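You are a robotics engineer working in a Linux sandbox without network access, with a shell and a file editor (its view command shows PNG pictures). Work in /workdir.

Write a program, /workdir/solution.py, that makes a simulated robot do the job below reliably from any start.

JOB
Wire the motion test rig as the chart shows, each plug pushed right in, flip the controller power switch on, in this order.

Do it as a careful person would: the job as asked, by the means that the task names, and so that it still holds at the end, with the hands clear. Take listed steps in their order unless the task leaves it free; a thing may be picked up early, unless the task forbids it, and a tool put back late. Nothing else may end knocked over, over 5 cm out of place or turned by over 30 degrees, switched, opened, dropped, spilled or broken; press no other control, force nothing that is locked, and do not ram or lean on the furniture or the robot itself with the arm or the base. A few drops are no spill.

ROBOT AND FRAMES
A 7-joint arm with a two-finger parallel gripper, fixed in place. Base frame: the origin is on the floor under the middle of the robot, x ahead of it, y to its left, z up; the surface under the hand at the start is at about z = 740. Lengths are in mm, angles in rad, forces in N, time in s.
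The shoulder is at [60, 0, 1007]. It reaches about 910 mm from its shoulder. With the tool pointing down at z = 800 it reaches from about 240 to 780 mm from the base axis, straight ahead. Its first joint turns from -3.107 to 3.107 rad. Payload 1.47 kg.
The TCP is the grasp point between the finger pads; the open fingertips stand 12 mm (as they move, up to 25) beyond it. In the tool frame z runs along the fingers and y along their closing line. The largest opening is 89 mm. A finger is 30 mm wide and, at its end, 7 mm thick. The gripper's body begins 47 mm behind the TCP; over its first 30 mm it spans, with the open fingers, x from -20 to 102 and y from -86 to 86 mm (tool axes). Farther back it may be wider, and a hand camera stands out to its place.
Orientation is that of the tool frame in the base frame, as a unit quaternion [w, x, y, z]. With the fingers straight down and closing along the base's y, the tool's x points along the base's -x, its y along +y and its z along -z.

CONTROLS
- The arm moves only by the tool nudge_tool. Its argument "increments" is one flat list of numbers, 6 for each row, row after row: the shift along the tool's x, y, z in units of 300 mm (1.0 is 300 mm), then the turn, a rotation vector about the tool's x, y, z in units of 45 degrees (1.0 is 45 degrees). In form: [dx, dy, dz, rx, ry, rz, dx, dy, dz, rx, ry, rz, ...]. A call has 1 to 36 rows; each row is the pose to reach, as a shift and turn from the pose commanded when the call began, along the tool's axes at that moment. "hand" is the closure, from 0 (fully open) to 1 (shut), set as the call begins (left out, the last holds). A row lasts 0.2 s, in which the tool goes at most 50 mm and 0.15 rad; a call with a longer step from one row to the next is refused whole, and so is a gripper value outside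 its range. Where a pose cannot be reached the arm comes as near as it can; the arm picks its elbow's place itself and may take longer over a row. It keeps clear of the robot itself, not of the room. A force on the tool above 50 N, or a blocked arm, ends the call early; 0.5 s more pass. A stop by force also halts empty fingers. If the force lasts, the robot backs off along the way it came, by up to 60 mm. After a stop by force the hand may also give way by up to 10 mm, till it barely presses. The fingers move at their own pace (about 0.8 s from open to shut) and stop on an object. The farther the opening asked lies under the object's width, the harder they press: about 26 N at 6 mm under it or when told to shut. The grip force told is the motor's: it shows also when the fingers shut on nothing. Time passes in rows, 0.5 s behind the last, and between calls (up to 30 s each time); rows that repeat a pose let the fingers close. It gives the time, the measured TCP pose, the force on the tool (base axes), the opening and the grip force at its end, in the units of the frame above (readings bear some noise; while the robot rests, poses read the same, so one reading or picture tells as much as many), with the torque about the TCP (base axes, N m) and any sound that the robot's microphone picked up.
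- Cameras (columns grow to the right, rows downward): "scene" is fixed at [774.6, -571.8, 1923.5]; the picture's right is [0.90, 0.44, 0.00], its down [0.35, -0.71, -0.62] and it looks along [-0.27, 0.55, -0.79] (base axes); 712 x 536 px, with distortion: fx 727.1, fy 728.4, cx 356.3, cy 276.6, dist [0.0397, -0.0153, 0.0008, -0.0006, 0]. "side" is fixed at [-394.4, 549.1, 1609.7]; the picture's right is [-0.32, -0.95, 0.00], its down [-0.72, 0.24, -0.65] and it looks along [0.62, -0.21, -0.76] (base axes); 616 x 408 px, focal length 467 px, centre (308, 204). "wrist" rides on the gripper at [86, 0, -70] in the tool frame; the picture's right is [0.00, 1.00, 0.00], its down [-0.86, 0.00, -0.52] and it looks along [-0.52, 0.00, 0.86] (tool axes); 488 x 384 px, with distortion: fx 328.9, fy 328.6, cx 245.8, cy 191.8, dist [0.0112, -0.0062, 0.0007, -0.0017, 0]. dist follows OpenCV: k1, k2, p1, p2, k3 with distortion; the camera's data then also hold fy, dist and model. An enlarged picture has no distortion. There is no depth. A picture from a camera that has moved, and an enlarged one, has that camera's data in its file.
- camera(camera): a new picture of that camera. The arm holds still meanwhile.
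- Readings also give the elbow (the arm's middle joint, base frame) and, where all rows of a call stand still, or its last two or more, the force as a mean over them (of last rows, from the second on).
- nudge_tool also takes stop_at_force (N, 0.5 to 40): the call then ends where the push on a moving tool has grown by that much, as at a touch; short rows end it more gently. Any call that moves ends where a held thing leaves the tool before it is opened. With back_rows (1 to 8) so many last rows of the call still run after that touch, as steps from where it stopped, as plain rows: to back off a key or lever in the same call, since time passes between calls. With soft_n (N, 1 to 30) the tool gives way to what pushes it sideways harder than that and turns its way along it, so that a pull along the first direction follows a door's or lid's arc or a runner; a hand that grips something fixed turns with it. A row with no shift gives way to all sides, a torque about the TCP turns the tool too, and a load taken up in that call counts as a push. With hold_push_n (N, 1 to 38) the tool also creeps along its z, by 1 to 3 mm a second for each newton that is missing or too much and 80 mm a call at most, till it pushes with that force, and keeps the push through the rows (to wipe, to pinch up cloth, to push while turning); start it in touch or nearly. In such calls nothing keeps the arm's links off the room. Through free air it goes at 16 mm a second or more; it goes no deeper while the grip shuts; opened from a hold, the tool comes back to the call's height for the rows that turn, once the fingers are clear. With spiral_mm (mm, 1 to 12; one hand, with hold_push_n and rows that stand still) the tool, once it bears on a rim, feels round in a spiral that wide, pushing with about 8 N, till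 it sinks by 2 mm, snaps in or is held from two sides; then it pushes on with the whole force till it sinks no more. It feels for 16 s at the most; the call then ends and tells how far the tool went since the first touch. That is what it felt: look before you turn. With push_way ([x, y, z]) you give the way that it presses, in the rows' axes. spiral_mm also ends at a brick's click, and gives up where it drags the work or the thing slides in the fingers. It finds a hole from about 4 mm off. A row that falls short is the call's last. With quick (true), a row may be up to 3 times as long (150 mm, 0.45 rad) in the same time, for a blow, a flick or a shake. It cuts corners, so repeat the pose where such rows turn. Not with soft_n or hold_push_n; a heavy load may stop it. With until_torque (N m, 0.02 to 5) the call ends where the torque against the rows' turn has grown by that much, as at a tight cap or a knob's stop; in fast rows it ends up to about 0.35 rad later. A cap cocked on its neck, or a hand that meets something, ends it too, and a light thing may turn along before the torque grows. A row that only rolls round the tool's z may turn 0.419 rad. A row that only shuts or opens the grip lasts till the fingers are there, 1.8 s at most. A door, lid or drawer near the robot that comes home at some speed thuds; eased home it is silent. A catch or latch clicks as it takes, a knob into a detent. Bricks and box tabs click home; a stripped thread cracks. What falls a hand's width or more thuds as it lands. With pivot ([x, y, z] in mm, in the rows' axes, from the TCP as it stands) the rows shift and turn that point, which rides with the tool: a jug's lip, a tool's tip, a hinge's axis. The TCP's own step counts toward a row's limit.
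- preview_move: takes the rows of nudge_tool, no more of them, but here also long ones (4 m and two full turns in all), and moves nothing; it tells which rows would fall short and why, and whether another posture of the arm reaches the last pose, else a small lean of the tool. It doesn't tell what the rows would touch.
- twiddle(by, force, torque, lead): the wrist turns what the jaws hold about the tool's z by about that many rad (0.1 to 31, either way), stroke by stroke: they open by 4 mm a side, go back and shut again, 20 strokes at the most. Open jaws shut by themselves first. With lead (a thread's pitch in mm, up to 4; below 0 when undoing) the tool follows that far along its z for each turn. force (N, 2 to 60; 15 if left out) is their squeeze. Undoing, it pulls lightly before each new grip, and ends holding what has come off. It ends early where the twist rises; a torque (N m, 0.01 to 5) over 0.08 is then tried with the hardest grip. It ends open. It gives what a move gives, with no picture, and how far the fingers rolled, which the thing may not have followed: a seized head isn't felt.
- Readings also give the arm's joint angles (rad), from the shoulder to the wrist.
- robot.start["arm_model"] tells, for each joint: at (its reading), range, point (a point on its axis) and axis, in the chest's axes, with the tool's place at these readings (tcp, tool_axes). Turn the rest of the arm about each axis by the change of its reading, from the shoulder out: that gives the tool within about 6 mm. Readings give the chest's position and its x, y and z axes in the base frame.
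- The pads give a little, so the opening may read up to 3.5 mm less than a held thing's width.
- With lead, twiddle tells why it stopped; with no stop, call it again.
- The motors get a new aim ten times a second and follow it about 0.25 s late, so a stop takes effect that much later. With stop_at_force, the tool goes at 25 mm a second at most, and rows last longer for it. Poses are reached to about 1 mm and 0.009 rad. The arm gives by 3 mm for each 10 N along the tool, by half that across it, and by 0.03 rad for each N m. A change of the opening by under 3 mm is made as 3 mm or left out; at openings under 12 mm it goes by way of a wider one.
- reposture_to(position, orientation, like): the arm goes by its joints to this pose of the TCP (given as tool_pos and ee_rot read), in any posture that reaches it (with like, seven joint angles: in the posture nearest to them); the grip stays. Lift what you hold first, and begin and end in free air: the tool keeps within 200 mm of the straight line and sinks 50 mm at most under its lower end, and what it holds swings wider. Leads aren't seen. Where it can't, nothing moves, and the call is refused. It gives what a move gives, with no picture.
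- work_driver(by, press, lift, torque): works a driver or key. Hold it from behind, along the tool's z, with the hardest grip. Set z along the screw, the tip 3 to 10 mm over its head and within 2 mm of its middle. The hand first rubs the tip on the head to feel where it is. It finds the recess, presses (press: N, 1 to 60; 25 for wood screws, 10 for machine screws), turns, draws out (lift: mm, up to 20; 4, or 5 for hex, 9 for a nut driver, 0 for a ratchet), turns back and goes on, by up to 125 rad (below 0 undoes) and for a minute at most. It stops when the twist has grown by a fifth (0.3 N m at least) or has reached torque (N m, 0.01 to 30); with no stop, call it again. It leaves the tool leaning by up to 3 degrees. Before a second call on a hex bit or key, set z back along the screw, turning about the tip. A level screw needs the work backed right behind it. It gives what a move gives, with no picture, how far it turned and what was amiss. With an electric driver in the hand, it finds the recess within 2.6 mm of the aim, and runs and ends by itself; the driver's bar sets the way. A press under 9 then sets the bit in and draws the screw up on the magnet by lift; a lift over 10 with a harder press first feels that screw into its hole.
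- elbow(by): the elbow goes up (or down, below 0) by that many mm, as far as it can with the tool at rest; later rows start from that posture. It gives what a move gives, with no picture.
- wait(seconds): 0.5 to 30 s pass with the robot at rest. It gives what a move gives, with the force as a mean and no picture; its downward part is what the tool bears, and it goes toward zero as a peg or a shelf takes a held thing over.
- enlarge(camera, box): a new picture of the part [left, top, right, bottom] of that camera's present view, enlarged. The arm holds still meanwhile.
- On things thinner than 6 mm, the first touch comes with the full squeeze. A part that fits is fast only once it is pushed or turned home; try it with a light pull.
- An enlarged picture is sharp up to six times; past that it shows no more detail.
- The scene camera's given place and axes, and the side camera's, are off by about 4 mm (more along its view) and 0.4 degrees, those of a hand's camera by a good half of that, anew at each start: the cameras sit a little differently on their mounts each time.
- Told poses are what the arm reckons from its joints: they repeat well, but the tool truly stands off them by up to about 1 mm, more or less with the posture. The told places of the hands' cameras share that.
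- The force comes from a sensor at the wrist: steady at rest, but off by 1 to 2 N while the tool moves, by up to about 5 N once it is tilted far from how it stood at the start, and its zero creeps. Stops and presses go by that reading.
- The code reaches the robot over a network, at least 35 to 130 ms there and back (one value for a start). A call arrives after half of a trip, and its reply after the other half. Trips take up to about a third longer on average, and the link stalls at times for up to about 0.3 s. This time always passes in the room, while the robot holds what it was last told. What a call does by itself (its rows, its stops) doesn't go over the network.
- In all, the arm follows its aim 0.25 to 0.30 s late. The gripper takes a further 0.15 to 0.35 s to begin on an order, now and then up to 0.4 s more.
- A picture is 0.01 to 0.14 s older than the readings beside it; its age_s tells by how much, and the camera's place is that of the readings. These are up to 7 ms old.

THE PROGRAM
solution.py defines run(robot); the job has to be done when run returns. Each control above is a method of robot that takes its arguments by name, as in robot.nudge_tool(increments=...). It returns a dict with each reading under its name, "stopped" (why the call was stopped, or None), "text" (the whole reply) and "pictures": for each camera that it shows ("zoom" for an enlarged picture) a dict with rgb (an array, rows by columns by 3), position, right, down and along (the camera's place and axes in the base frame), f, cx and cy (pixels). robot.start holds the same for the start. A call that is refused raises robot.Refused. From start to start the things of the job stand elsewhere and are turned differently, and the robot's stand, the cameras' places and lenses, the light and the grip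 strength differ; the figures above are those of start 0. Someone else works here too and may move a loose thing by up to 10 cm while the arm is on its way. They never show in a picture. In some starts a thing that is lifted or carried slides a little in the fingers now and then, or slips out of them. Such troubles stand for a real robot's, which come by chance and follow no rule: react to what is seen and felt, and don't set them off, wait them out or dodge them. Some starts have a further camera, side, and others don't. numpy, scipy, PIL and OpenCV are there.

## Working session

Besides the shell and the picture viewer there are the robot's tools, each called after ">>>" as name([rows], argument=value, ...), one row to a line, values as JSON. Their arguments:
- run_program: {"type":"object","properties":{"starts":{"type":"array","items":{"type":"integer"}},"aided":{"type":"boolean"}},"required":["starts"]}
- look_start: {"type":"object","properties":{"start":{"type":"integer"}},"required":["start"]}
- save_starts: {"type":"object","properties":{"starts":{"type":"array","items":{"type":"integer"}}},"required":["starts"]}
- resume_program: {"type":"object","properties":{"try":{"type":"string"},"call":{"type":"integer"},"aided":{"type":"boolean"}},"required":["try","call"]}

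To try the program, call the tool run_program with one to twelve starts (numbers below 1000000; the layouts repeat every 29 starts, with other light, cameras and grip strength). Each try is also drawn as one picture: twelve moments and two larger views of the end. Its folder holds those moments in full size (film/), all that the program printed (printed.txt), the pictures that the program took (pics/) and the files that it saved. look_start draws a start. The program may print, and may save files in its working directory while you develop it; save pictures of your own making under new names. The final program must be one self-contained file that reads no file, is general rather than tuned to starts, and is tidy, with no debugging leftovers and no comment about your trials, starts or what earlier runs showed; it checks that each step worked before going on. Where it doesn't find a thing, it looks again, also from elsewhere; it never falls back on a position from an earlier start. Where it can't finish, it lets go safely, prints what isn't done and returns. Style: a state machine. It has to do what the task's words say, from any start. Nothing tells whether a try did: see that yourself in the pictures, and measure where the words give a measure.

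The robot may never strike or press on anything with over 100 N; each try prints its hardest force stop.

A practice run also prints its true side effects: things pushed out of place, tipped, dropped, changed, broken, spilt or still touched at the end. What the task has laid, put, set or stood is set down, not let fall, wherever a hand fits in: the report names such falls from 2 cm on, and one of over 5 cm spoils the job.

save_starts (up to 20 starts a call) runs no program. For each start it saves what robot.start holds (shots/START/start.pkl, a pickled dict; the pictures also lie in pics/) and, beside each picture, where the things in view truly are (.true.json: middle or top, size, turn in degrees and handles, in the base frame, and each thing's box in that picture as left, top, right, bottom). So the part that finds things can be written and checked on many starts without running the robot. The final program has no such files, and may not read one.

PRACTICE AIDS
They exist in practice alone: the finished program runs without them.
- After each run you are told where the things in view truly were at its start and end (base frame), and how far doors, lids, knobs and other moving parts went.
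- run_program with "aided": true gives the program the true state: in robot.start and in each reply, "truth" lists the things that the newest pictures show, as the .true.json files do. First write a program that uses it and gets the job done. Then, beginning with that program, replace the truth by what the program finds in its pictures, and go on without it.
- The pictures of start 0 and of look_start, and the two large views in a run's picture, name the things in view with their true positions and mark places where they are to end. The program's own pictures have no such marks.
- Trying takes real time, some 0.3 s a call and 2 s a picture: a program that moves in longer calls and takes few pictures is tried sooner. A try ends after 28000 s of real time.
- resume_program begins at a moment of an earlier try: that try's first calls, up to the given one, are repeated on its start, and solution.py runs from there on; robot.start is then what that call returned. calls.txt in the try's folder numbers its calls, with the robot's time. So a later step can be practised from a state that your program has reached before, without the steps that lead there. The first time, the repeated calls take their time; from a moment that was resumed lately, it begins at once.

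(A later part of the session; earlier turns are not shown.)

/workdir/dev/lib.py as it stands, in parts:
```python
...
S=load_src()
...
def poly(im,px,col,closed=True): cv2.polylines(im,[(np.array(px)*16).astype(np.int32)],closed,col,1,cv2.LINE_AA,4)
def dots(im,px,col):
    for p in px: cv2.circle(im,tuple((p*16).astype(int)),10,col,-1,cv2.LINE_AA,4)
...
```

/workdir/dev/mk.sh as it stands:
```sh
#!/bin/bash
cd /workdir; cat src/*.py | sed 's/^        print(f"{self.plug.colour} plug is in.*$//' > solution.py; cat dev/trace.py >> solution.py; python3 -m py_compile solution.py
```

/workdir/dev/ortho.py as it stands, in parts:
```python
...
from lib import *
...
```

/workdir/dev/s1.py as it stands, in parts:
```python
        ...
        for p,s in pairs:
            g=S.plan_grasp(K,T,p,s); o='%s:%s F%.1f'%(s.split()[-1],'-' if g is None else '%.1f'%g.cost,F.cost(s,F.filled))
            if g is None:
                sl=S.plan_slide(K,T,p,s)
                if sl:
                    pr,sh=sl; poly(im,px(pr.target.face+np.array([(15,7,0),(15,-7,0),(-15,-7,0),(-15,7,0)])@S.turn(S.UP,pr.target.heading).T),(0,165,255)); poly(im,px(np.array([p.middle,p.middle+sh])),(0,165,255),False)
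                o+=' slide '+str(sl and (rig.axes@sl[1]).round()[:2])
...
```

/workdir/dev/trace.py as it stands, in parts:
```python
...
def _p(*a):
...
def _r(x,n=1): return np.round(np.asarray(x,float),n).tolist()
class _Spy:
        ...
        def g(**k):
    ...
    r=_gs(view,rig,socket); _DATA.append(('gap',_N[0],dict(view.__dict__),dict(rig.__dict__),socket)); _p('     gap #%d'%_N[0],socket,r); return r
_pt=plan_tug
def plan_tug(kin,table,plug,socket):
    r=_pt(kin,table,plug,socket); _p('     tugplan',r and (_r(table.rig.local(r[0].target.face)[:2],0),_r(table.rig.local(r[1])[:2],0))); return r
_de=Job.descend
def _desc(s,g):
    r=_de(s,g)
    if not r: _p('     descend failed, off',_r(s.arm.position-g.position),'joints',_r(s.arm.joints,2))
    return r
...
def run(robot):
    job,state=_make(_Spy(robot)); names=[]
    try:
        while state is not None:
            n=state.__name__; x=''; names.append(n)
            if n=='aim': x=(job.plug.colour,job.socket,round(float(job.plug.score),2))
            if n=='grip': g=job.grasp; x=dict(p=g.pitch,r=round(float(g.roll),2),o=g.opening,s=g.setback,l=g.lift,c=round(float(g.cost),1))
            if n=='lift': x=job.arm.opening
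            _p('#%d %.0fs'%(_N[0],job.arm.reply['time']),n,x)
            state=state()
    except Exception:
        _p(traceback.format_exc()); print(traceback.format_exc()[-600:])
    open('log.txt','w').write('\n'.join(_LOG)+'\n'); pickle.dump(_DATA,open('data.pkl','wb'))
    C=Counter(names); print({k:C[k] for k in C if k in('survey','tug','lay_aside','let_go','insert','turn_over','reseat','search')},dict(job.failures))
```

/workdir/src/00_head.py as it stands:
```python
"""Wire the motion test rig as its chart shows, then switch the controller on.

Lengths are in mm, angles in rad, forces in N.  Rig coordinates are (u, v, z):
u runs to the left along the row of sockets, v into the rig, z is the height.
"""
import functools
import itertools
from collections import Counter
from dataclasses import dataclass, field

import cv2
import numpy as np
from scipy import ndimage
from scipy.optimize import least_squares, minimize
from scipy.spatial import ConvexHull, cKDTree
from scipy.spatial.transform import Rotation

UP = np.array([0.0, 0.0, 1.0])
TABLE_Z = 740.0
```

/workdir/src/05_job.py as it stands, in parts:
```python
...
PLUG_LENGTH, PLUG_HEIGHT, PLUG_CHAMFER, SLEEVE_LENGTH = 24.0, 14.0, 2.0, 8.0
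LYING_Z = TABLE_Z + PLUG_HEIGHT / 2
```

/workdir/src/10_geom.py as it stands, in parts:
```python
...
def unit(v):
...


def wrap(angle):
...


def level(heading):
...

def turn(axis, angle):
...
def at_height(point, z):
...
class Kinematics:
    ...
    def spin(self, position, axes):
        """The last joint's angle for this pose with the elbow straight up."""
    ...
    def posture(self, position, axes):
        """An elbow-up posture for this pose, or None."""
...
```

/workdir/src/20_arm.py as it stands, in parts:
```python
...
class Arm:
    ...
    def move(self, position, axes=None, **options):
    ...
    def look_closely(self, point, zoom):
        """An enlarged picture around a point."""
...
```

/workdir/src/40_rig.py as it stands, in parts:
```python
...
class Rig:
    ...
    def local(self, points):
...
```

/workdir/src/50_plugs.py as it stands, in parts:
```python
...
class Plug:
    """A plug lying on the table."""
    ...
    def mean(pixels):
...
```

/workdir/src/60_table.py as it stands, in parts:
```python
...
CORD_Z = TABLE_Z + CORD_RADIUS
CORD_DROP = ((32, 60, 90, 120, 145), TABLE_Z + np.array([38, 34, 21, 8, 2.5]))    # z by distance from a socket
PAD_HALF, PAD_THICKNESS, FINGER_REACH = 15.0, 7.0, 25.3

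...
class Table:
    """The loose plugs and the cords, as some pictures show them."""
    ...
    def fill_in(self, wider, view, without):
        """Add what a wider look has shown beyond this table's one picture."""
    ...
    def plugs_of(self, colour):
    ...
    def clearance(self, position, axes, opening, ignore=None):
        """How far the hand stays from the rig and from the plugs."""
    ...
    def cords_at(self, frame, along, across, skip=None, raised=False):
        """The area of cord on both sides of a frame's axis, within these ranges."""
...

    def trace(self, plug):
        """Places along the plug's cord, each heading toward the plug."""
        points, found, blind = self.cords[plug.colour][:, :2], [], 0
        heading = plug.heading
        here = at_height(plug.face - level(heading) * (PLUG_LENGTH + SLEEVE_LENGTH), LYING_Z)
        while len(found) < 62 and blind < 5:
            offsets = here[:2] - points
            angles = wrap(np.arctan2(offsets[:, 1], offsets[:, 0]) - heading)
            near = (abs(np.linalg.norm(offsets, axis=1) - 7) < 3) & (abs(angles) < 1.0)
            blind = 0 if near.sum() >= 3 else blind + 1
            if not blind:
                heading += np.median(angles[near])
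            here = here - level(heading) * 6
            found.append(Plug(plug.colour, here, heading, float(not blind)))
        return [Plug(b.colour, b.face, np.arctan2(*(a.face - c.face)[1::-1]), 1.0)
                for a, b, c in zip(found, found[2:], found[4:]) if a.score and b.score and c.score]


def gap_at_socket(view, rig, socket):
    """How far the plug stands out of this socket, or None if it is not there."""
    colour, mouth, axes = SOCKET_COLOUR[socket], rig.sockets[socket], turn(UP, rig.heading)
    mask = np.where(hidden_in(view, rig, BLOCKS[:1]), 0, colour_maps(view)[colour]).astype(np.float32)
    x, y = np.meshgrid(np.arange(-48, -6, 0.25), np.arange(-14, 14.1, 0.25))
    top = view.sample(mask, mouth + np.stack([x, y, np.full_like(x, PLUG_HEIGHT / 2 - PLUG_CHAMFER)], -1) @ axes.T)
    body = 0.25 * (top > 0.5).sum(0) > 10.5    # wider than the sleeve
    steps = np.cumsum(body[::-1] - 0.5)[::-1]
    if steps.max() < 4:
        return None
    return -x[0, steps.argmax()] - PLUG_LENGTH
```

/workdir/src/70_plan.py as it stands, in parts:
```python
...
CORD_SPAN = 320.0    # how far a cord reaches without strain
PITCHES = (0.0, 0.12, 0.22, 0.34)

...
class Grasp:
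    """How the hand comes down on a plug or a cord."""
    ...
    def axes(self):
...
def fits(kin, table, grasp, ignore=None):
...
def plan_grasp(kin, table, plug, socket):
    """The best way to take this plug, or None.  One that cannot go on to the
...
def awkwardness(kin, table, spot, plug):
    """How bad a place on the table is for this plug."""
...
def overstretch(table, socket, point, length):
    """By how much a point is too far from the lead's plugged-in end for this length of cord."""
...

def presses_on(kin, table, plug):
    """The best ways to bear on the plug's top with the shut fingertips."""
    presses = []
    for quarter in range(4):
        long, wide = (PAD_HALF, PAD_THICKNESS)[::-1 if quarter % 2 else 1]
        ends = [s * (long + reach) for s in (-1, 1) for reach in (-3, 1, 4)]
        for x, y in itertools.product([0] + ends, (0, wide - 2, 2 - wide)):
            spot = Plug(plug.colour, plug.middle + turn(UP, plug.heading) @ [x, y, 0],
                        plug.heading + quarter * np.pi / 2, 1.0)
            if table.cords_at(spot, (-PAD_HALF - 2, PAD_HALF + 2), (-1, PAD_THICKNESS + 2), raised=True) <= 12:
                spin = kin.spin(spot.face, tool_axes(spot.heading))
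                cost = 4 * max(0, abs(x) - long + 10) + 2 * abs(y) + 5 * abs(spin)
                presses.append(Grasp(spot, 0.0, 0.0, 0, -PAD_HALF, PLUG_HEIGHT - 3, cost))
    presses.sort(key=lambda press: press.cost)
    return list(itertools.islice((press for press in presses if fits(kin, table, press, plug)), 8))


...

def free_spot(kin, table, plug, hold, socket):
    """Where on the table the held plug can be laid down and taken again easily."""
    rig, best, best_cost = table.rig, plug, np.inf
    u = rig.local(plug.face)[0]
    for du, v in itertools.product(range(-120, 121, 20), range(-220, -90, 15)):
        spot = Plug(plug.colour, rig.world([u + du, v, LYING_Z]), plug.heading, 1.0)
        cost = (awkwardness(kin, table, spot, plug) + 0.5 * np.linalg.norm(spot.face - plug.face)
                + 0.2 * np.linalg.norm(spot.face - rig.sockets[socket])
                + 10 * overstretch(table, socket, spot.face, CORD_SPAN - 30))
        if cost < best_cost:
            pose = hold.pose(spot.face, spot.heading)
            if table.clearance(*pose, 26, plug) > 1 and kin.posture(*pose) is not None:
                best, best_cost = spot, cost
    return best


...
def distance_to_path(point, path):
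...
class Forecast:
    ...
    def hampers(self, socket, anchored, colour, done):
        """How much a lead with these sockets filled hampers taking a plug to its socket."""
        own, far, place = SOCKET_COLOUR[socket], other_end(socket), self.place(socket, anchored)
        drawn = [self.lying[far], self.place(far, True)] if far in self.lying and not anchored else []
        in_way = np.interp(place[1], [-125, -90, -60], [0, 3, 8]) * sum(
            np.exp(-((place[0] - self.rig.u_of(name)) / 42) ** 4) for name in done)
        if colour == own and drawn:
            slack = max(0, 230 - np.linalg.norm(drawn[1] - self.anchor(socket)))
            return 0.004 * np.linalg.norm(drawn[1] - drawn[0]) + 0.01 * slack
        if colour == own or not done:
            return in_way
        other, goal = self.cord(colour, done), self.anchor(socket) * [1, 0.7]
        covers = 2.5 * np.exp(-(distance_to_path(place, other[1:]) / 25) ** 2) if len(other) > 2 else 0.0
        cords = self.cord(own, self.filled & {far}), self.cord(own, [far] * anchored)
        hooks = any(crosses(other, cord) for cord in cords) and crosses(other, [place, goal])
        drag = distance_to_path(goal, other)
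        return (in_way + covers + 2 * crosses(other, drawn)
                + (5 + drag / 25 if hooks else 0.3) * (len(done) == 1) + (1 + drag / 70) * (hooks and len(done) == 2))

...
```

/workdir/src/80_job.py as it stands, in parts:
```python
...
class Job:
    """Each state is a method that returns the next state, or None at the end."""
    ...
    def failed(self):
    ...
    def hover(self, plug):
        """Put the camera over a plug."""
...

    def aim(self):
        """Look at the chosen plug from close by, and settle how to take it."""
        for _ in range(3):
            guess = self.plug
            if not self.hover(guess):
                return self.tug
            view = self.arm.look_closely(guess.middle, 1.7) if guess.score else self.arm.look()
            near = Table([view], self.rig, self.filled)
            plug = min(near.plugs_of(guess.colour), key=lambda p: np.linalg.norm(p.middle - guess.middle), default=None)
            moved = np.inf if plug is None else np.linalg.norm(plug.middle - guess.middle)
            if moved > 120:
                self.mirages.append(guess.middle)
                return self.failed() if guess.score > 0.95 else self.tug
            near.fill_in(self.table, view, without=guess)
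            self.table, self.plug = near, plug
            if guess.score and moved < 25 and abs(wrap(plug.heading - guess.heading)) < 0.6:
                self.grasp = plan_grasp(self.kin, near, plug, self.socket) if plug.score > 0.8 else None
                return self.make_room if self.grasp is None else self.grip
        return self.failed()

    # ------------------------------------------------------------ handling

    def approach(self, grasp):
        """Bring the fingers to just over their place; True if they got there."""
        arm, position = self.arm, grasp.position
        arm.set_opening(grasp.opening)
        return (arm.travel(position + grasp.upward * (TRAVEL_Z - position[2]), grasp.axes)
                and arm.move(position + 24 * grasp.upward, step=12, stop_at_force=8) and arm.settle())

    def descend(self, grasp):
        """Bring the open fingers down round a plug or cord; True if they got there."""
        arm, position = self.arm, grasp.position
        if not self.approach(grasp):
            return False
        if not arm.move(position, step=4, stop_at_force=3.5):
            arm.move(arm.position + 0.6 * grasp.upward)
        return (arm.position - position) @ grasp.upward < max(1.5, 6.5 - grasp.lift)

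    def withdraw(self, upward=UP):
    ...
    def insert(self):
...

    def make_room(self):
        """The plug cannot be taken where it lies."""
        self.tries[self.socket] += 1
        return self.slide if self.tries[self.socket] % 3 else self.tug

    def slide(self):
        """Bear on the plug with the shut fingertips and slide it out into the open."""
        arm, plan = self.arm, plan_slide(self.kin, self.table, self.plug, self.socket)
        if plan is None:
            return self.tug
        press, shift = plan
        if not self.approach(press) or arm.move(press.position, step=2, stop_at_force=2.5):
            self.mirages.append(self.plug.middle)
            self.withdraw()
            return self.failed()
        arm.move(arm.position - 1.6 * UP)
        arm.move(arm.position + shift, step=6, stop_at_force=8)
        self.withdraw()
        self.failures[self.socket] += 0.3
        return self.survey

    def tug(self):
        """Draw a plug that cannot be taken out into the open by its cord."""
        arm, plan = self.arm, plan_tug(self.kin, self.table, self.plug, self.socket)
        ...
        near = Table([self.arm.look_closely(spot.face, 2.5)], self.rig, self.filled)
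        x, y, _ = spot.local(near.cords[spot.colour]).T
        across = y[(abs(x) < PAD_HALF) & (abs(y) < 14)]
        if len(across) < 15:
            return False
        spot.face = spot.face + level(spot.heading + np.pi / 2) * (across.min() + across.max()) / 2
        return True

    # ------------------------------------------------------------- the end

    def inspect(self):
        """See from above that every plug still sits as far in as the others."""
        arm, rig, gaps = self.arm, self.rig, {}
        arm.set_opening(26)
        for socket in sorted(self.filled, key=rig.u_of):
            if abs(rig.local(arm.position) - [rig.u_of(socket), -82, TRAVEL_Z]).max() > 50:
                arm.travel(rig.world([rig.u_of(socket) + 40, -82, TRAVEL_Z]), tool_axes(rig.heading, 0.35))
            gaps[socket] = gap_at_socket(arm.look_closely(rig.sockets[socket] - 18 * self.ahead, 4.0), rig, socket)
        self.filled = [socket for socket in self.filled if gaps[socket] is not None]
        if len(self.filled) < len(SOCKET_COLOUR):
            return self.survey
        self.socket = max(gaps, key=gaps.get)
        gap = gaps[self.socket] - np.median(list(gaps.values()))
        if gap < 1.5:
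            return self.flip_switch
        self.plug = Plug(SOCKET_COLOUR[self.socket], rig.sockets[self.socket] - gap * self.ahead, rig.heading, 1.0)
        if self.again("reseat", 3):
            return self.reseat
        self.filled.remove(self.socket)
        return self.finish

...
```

View /workdir/view/a.png

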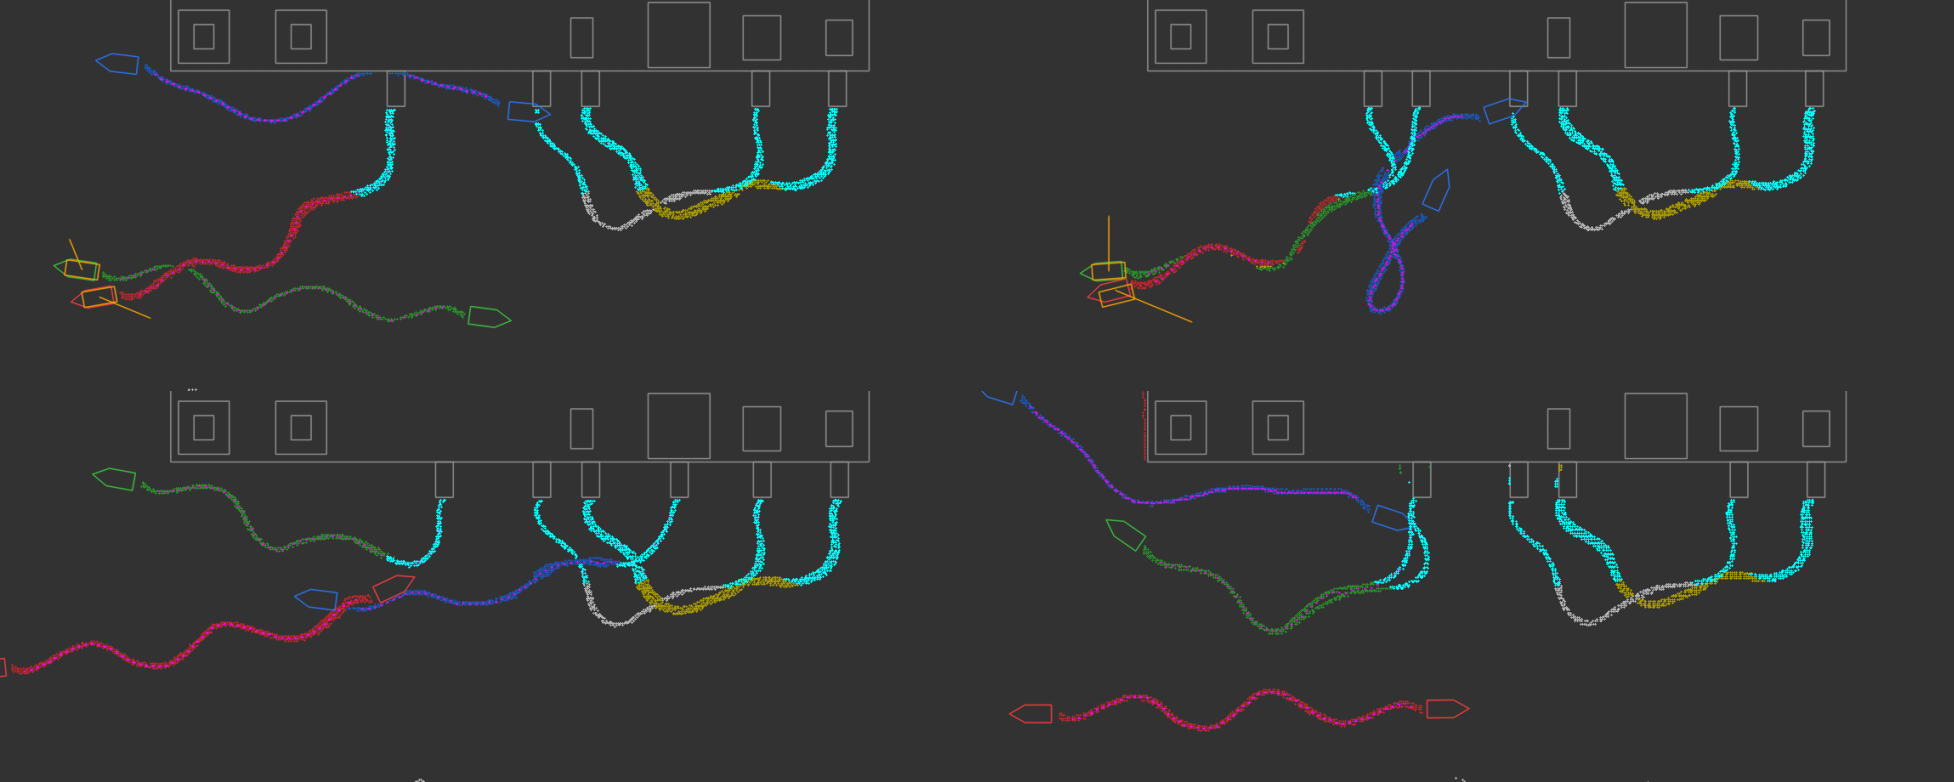

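```bash
cd /workdir; sed -i 's/np.array(\[38, 34, 21, 8, 2.5\])/np.array([38, 35, 24, 11, 2.5])/' src/60_table.py
python3 - <<'E'
p='dev/trace.py'; s=open(p).read()
s=s.replace("_de=Job.descend","""_ps=plan_slide
def plan_slide(kin,table,plug,socket):
    r=_ps(kin,table,plug,socket); _p('     slideplan',r and (_r(table.rig.local(plug.middle)[:2],0),'press',_r(plug.local(r[0].target.face)[:2],0),round(float(wrap(r[0].target.heading-plug.heading)),1),'by',_r((table.rig.axes@r[1])[:2],0))); return r
_de=Job.descend""").replace("'turn_over','reseat','search'","'slide','reseat'")
s=s.replace("print({k:C[k]","print(int(job.arm.reply['time']),{k:C[k]")
open(p,'w').write(s)
E
cat > dev/sum.sh <<'E'
#!/bin/bash
# sum.sh RUN... -> one line per pick
for d in "$@"; do echo "== $d"; python3 - "$d" <<'P'
import sys,re
out=''
for l in open(f'/workdir/runs/{sys.argv[1]}/log.txt'):
    m=re.match(r"#(\d+) (\d+)s (\w+) ?(.*)",l)
    if m:
        n,t,s,x=m.groups()
        if s=='aim': x=eval(x); out+=f"\n#{n} {x[1].replace('controller ','')}"+('' if x[2]>1 else f'({x[2]})')
        elif s=='grip': g=eval(x); out+='' if g['c']<.5 else ' g(%s)'%','.join(f'{k}{float(v):g}' for k,v in g.items() if (k,v) not in(('p',0),('r',0),('s',5),('l',1.8),('o',26)))
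        elif s=='lift': out+=f' w{x}'
        elif s in('tug','slide','lay_aside','let_go','reseat'): out+=f' #{n}:{s}'
        elif s in('inspect','flip_switch','finish'): out+=f'\n#{n} {t}s {s}'
    elif 'held #' in l:
        q=float(l.split()[-3]); d=float(l.split()[-5]); out+=(f' q{q}' if q<.62 else '')+(f' dp{d}' if abs(d)>.1 else '')
    elif 'push (' in l: m=re.search(r"(True|False) face-socket \[(.*?), (.*?),",l); out+=' ok' if m[1]=='True' and abs(float(m[2]))<1.5 and abs(float(m[3]))<2.5 else f' {m[1][0]}[{m[2]},{m[3]}]'
    elif 'slideplan' in l or 'tugplan' in l: out+=' '+re.sub(r"\.0|[' ]",'',l.split('plan')[1].strip())
    elif 'descend failed' in l: out+=' DF'
    elif ' gap #' in l: out+=' '+l.split()[-1]
    elif 'Error' in l: out+='\n'+l
print(re.sub(r'ok\n#\d+ ','ok | ',out.strip()))
P
done
E
chmod +x dev/sum.sh; python3 dev/res.py 012_start31 155
```

```text
mount [-2.9400e+00  1.7958e+00  4.9494e+00  1.5000e-03 -2.0000e-03  4.2000e-03] filled ['controller X', 'controller STOP', 'controller PROBE', 'end stop', 'bed probe']
```

>>> resume_program(try="012_start31", call=155)

```text
start 31: the program ran to its end; ended at 960 s after 365 calls; force stops 0; side effects: none; picture: runs/019_start31/film.png
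truly, at the start (base frame, mm): red lead middle [255.0, 421.0, 743.0]; red plug middle [91.0, 507.0, 747.0], turned 63.0 degrees; red plug middle [418.0, 334.0, 747.0], turned -118.0 degrees; green lead middle [165.0, 436.0, 743.0]; green plug middle [50.0, 581.0, 747.0], turned 38.0 degrees; green plug middle [280.0, 291.0, 747.0], turned -142.0 degrees; blue lead middle [319.0, 538.0, 743.0]; blue plug middle [211.0, 684.0, 747.0], turned 38.0 degrees; blue plug middle [437.0, 396.0, 747.0], turned -142.0 degrees; white lead middle [484.0, 309.0, 743.0]; white plug middle [342.0, 427.0, 747.0], turned 50.0 degrees; white plug middle [626.0, 191.0, 747.0], turned -131.0 degrees; yellow lead middle [564.0, 162.0, 743.0]; yellow plug middle [495.0, 331.0, 747.0], turned 17.0 degrees; yellow plug middle [648.0, -2.0, 747.0], turned -156.0 degrees; controller power switch middle [518.0, 405.0, 818.0], turned to -0.0 degrees (shut 0.0, open 50.0)
truly, at the end (base frame, mm): red lead middle [250.0, 497.0, 759.0]; red plug middle [252.0, 623.0, 778.0], turned -45.0 degrees; red plug middle [375.0, 500.0, 778.0], turned -45.0 degrees; green lead middle [290.0, 451.0, 760.0]; green plug middle [314.0, 561.0, 778.0], turned -45.0 degrees; green plug middle [406.0, 469.0, 778.0], turned -45.0 degrees; blue lead middle [464.0, 274.0, 759.0]; blue plug middle [554.0, 318.0, 779.0], turned -48.0 degrees; blue plug middle [468.0, 393.0, 747.0], turned -23.0 degrees; white lead middle [484.0, 272.0, 759.0]; white plug middle [469.0, 407.0, 778.0], turned -45.0 degrees; white plug middle [610.0, 266.0, 778.0], turned -45.0 degrees; yellow lead middle [523.0, 237.0, 760.0]; yellow plug middle [500.0, 376.0, 778.0], turned -45.0 degrees; yellow plug middle [659.0, 217.0, 778.0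], turned -45.0 degrees; controller power switch middle [518.0, 405.0, 818.0], turned to -0.0 degrees (shut 0.0, open 50.0)
truly, parts that move: controller power switch turns from 0 (shut) to 50 (open) degrees: -0 at the start, -0 to -0 on the way, -0 at the end
not done: blue plug into controller FAN
not done: power switch
960 {'survey': 19, 'slide': 2, 'insert': 4, 'lay_aside': 1, 'tug': 8} {'X motor': 0.3, 'controller FAN': 7.199999999999999}
```

```bash
cd /workdir; dev/sum.sh 019_start31; grep "table #" runs/019_start31/log.txt | cut -c1-150 | head -32
```

```text
== 019_start31
     table #164 b(415,5,82|1.31) b(54,-38,-95|1.04) g(453,-181,81|1.26) g(90,-224,-96|1.20) r(437,-205,99|1.32)
     table #166 g(453,-179,82|1.35) r(436,-204,99|1.29)
     table #185 b(415,4,82|1.30) b(55,-38,-96|1.03) g(453,-181,83|1.21) g(92,-224,-96|1.16) r(416,-215,106|1.34)
     table #187 g(453,-180,82|1.35) r(416,-214,106|1.33)
     table #211 b(414,3,84|1.29) b(55,-40,-94|0.93) g(90,-226,-97|1.20) g(452,-183,83|1.19)
     table #213 b(411,4,82|1.23)
     table #236 b(92,-110,3|1.31) b(26,-31,-8|0.61) g(452,-182,83|1.19) g(91,-225,-95|0.95)
     table #238 g(451,-182,82|1.29)
     table #264 b(92,-111,3|1.32) b(28,-37,161|0.75) g(91,-226,-96|0.96)
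     table #266 b(26,-23,8|0.60)
     table #268 b(91,-111,1|1.22)
     table #270 b(91,-113,2|1.28)
     table #300 b(24,-23,24|0.81) g(89,-228,-89|1.18)
     table #302 g(89,-227,-90|1.28)
     table #331 b(22,-36,177|0.84)
     table #333 b(24,-21,24|1.06)
     table #335 b(22,-31,6|0.63)
     table #350 
     table #352 b(26,-22,22|0.97)
     table #354 
     table #373 
     table #375 b(25,-24,21|1.20)
     table #377 
     table #398 
     table #401 
     table #409 
     table #411 
     table #420 
     table #422 b(25,-22,18|1.40)
     table #425 
     table #447 
     table #449 b(-93,-150,-102|0.61)Traceback (most recent call last):
  File "<stdin>", line 8, in <module>
  File "<string>", line 1, in <module>
NameError: name 'np' is not defined. Did you mean: 'n'?
```

```bash
cd /workdir; sed -i 's/^import sys,re$/import sys,re,numpy as np/' dev/sum.sh; dev/sum.sh 019_start31; U=520,-330 python3 dev/ortho.py 2 1.1 019_start31:211,236,264,300,331,447
```

```text
== 019_start31
#164 X motor #166:slide ([437,-205],press,[-12,0],0,by,[-46,-19])
#185 X motor w14.7 T[1.2,3.6]
#211 FAN g(r-0.28,l1.52,c1) w15.3 q0.49 #222:lay_aside
#236 Y motor w14.7 ok | fan(0.75) w14.1 F[-1.1,-4.8] ok | Y w15.3 T[-1.8,0.6]
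#331 FAN(0.84) #335:slide ([22,-31],press,[-31,-0],0,by,[38,-92])
#350 FAN(0.0) #352:tug ([-74,-63],[40,-176])
#373 FAN(0.0) #375:tug ([-73,-67],[75,-128])
#398 FAN(0.0) #401:tug None
#409 FAN(0.0) #411:tug None
#420 FAN(0.0) #422:tug ([-73,-55],[-184,-101])
#447 FAN(0.0) #451:tug None
#459 FAN(0.0) #461:tug ([-78,-69],[-78,-229])
#484 FAN(0.0) #486:tug None
#519 956s finish
```

View /workdir/view/a.png

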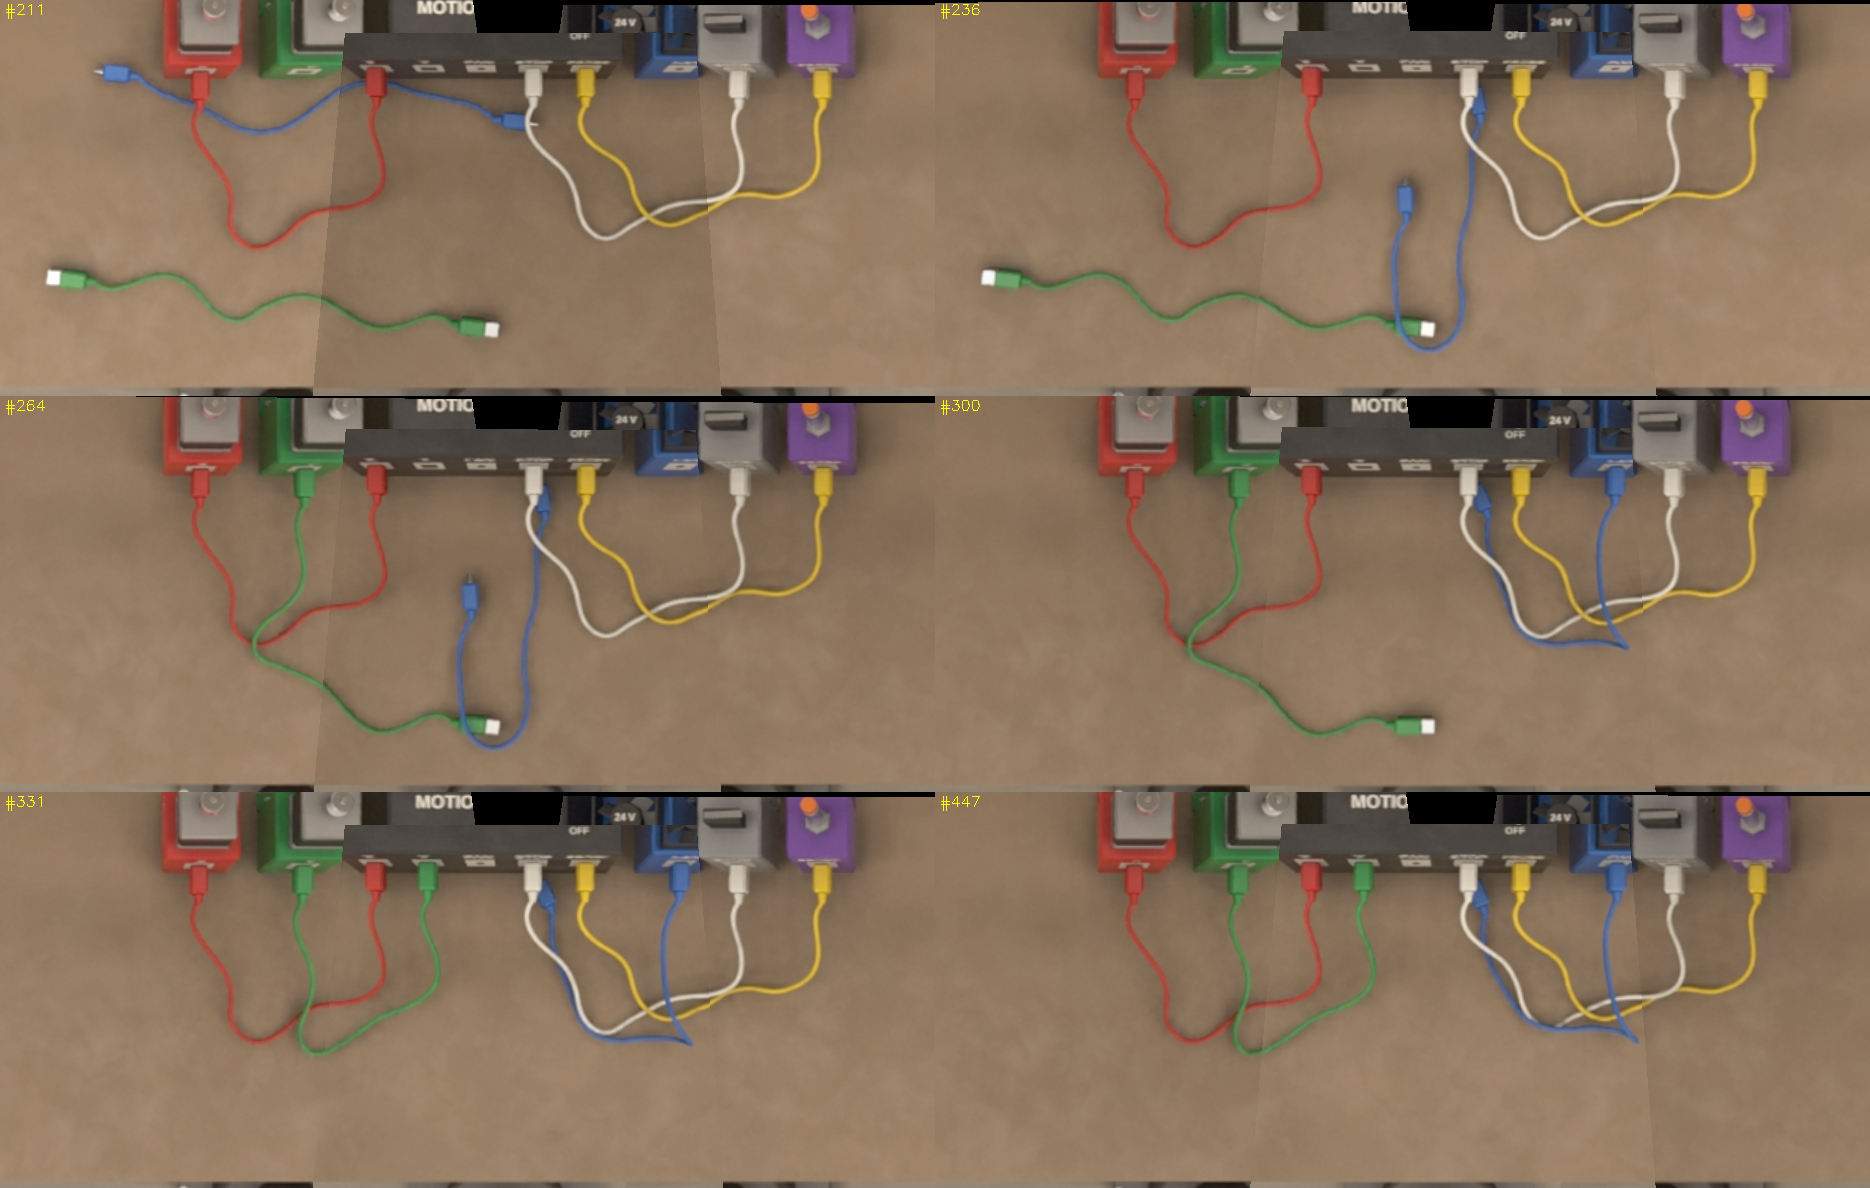

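```bash
cd /workdir; cp -r src old/src4; cat > dev/ed.py <<'E'
def sub(p,a,b,n=1):
    s=open(p).read(); assert s.count(a)>=1,(p,a); open(p,'w').write(s.replace(a,b) if n==0 else s.replace(a,b,n))
def cut(p,a,b,new):
    s=open(p).read(); i=s.index(a); j=s.index(b,i) if b else len(s); open(p,'w').write(s[:i]+new+s[j:])
E
python3 - <<'E'
import sys; sys.path.insert(0,'dev'); from ed import *
sub('src/00_head.py','from scipy.spatial import ConvexHull, cKDTree','from scipy.sparse.csgraph import dijkstra\nfrom scipy.spatial import ConvexHull, distance_matrix')
p='src/60_table.py'
cut(p,'    def trace','\n\ndef gap_at','''    def trace(self, plug):
        """Places along the plug's cord to its far end, each heading toward the plug."""
        points = self.cords[plug.colour][:, :2]
        points = points[(distance_matrix(points, points) < 6).sum(1) >= 8]
        nodes = np.vstack([(plug.face - level(plug.heading) * (PLUG_LENGTH + SLEEVE_LENGTH))[:2], points])
        gaps = distance_matrix(nodes, nodes)
        effort, before = dijkstra(np.where(gaps < 32, gaps * (1 + gaps / 12), 0), indices=0, return_predecessors=True)
        path = [np.argmax(np.where(np.isfinite(effort), effort, 0))]
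        while path[0]:
            path.insert(0, before[path[0]])
        run = np.r_[0, np.cumsum(gaps[path[:-1], path[1:]])]
        line = np.column_stack([np.interp(np.arange(0, run[-1], TRACE_STEP), run, nodes[path, k]) for k in (0, 1)])
        return [Plug(plug.colour, at_height(points[np.linalg.norm(points - b, axis=1) < 6].mean(0), LYING_Z),
                     np.arctan2(*(a - c)[::-1]), 1.0) if (np.linalg.norm(points - b, axis=1) < 6).any()
                else Plug(plug.colour, at_height(b, LYING_Z), np.arctan2(*(a - c)[::-1]), 0.0)
                for a, b, c in zip(line, line[2:], line[4:])]
''')
cut(p,'        return [Plug(plug.colour, at_height(points[','\n\ndef gap_at','''        places = []
        for behind, here, beyond in zip(line, line[2:], line[4:]):
            near = points[np.linalg.norm(points - here, axis=1) < 6]
            places.append(Plug(plug.colour, at_height(near.mean(0) if len(near) else here, LYING_Z),
                               np.arctan2(*(behind - beyond)[::-1]), float(len(near) > 0)))
        return places
''')
sub(p,'PAD_HALF, PAD_T','TRACE_STEP = 6.0\nPAD_HALF, PAD_T')

p='src/70_plan.py'
cut(p,'def presses_on','def free_spot','''def presses_on_plug(table, plug):
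    """Ways to bear on the plug's top with the shut fingertips."""
    for quarter in range(4):
        long, wide = (PAD_HALF, PAD_THICKNESS)[::-1 if quarter % 2 else 1]
        ends = [s * (long + reach) for s in (-1, 1) for reach in (-3, 1, 4)]
        for x, y in itertools.product([0] + ends, (0, wide - 2, 2 - wide)):
            spot = Plug(plug.colour, plug.middle + turn(UP, plug.heading) @ [x, y, 0],
                        plug.heading + quarter * np.pi / 2, 1.0)
            if table.cords_at(spot, (-PAD_HALF - 2, PAD_HALF + 2), (-1, PAD_THICKNESS + 2), raised=True) <= 12:
                yield Grasp(spot, 0.0, 0.0, 0, -PAD_HALF, PLUG_HEIGHT - 3, 4 * max(0, abs(x) - long + 10) + 2 * abs(y)), 0


def presses_on_cord(table, plug):
    """Ways to bear on the plug's cord, each with the length from there to the plug."""
    for count, place in list(enumerate(table.trace(plug)))[2:40:2]:
        span = 32 + count * TRACE_STEP
        for aside, half_turn in itertools.product((0, 4, -4), (0, np.pi)):
            spot = Plug(plug.colour, place.face + aside * level(place.heading + np.pi / 2), place.heading + half_turn, 1.0)
            along, across = (-PAD_HALF - 2, PAD_HALF + 2), (-1, PAD_THICKNESS + 2)
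            if place.score and table.cords_at(spot, along, across, raised=True) <= 12:
                cost = 60 + 0.3 * span + 5 * abs(aside) + 2 * table.cords_at(spot, along, across, plug.colour)
                yield Grasp(spot, 0.0, 0.0, 0, -PAD_HALF, 1.5, cost), span


def slid(plug, press, span, shift):
    """Where the plug comes to lie, or None if its cord would only be straightened."""
    if not span:
        return Plug(plug.colour, plug.face + shift, plug.heading, 1.0)
    goal = press.target.face + shift
    trail = plug.middle - goal
    if np.linalg.norm(trail) < span + 15:
        return None
    return Plug(plug.colour, goal + (span + PLUG_LENGTH / 2) * unit(trail), np.arctan2(trail[1], trail[0]), 1.0)


def plan_slide(kin, table, plug, socket, by_cord):
    """Where to bear on the plug or its cord and by how much to slide it, or None."""
    presses, options = [], []
    for kind, count in ((presses_on_plug, 0 if by_cord else 6), (presses_on_cord, 16)):
        ranked = sorted(kind(table, plug), key=lambda p: p[0].cost + 3 * abs(kin.spin(plug.face, p[0].axes)))
        presses += itertools.islice((p for p in ranked if fits(kin, table, p[0], None if p[1] else plug)), count)
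    for (press, span), heading, length in itertools.product(presses, np.arange(0, 6.28, np.pi / 8), SLIDES):
        shift = length * level(heading)
        after, goal = slid(plug, press, span, shift), press.target.face + shift
        if after is None or not -262 < table.rig.local(goal)[1] < -70:
            continue
        track = np.array([plug.middle, after.middle])
        bumped = sum(distance_to_path(other.middle, track) < min(26, np.linalg.norm(other.middle - plug.middle) - 1)
                     for other in table.plugs if other is not plug)
        swept = table.cords_at(Plug(plug.colour, press.target.face, heading, 1.0), (0, length + 15), (-1, 16), plug.colour)
        options.append((press.cost + 0.5 * length + 0.4 * swept + 150 * bumped + awkwardness(kin, table, after, plug)
                        + 10 * overstretch(table, socket, goal, CORD_SPAN - 20 - span), press, shift))
    for _, press, shift in sorted(options, key=lambda option: option[0]):
        track = press.position + 3 * UP + np.outer(np.linspace(0, 1, 7), shift)
        if (all(table.clearance(point, press.axes, 0, plug) > 1 for point in track)
                and kin.posture(track[-1], press.axes) is not None):
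            return press, shift
    return None


''')
sub(p,'PITCHES =','SLIDES = (30, 50, 75, 100, 130)\nPITCHES =')
sub(p,'''            return 0.004 * np.linalg.norm(drawn[1] - drawn[0]) + 0.01 * slack''','''            return 0.004 * np.linalg.norm(drawn[1] - drawn[0]) + slack * np.interp(drawn[1][1], [-110, -60], [0.01, 0.03])''')

p='src/80_job.py'
cut(p,'    def aim','    # ------------------------------------------------------------ handling','''    def aim(self):
        """Look at the chosen plug from close by, and settle how to take it."""
        for look in range(3):
            guess = self.plug
            if not self.hover(guess):
                break
            view = self.arm.look_closely(guess.middle, 1.7) if guess.score else self.arm.look()
            near = Table([view], self.rig, self.filled)
            plug = min(near.plugs_of(guess.colour), key=lambda p: np.linalg.norm(p.middle - guess.middle), default=None)
            moved = np.inf if plug is None else np.linalg.norm(plug.middle - guess.middle)
            if moved > 120 and not look:
                self.mirages.append(guess.middle)
                return self.failed() if guess.score > 0.95 else self.slide
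            if look and (moved > 25 or plug.score < min(guess.score, 0.8)):
                break
            near.fill_in(self.table, view, without=guess)
            self.table, self.plug = near, plug
            if plug.score > 0.8 and guess.score and moved < 25 and abs(wrap(plug.heading - guess.heading)) < 0.6:
                self.grasp = plan_grasp(self.kin, near, plug, self.socket)
                return self.slide if self.grasp is None else self.grip
        return self.slide

''')
sub(p,'return self.make_room','return self.slide')
sub(p,"Bring the open fingers down round a plug or cord;","Bring the open fingers down round a plug;")
cut(p,'    def make_room','    # ------------------------------------------------------------- the end','''    def slide(self):
        """Bear on a plug that cannot be taken, or on its cord, and slide it out into the open."""
        self.tries[self.socket] += 1
        by_cord = self.plug.score < 0.8 or self.tries[self.socket] % 3 == 0
        arm, plan = self.arm, plan_slide(self.kin, self.table, self.plug, self.socket, by_cord)
        if plan is None:
            return self.failed()
        press, shift = plan
        if not self.approach(press) or arm.move(press.position, step=2, stop_at_force=2.5):
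            self.withdraw()
            return self.failed()
        arm.move(arm.position - 1.6 * UP)
        arm.move(arm.position + shift, step=6, stop_at_force=6)
        self.withdraw()
        self.failures[self.socket] += 0.3
        return self.survey

''')
p='dev/trace.py'
cut(p,'_pt=plan_tug','_de=Job','''_ps=plan_slide
def plan_slide(kin,table,plug,socket,*a):
    r=_ps(kin,table,plug,socket,*a); _p('     slideplan',r and (_r(table.rig.local(plug.middle)[:2],0),'plug' if r[0].lift>5 else 'cord',_r(table.rig.local(r[0].target.face)[:2],0),'by',_r((table.rig.axes@r[1])[:2],0))); return r
''')
p='dev/s1.py'
sub(p,"S.plan_slide(K,T,p,s)","S.plan_slide(K,T,p,s,p.score<.8)"); sub(p,"g=S.plan_grasp(K,T,p,s);","g=S.plan_grasp(K,T,p,s) if p.score>.9 else None;")
sub(p,"poly(im,px(np.array([p.middle,p.middle+sh]))","dots(im,px(np.array([p.middle])),(255,255,255)); [dots(im,px(np.array([t.face])),(255,0,255)) for t in T.trace(p)]; poly(im,px(np.array([pr.target.face,pr.target.face+sh]))")
E
grep -n cKDTree src/*; awk 'length>120{print FILENAME": "FNR": "length}' src/*.py; python3 dev/s1.py 019_start31:264,331,350,447 012_start31:204,244
```

```text
src/70_plan.py: 122: 122
src/70_plan.py: 130: 123
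src/70_plan.py: 162: 123
src/70_plan.py: 260: 122
019_start31 264 1.3s 0.6s Y:- F14.2 slide [69. 29.] | fan:- F13.9 slide None | FAN:0.0 F18.7
019_start31 331 1.2s 0.2s FAN:- F14.0 slide [ 38. -92.]
019_start31 350 1.1s 0.3s FAN:- F13.9 slide [ 38. -92.]
019_start31 447 1.2s 0.3s FAN:- F13.8 slide [ 38. -92.]
012_start31 204 1.0s 1.3s motor:- F35.6 slide [-69. -29.] | motor:- F25.4 slide [-29.  69.] | fan:1.6 F24.9 | FAN:1.0 F37.4
012_start31 244 1.1s 1.1s motor:- F22.4 slide [-69. -29.] | motor:- F12.1 slide [-0. 50.] | fan:0.9 F13.3 | FAN:0.0 F25.1
```

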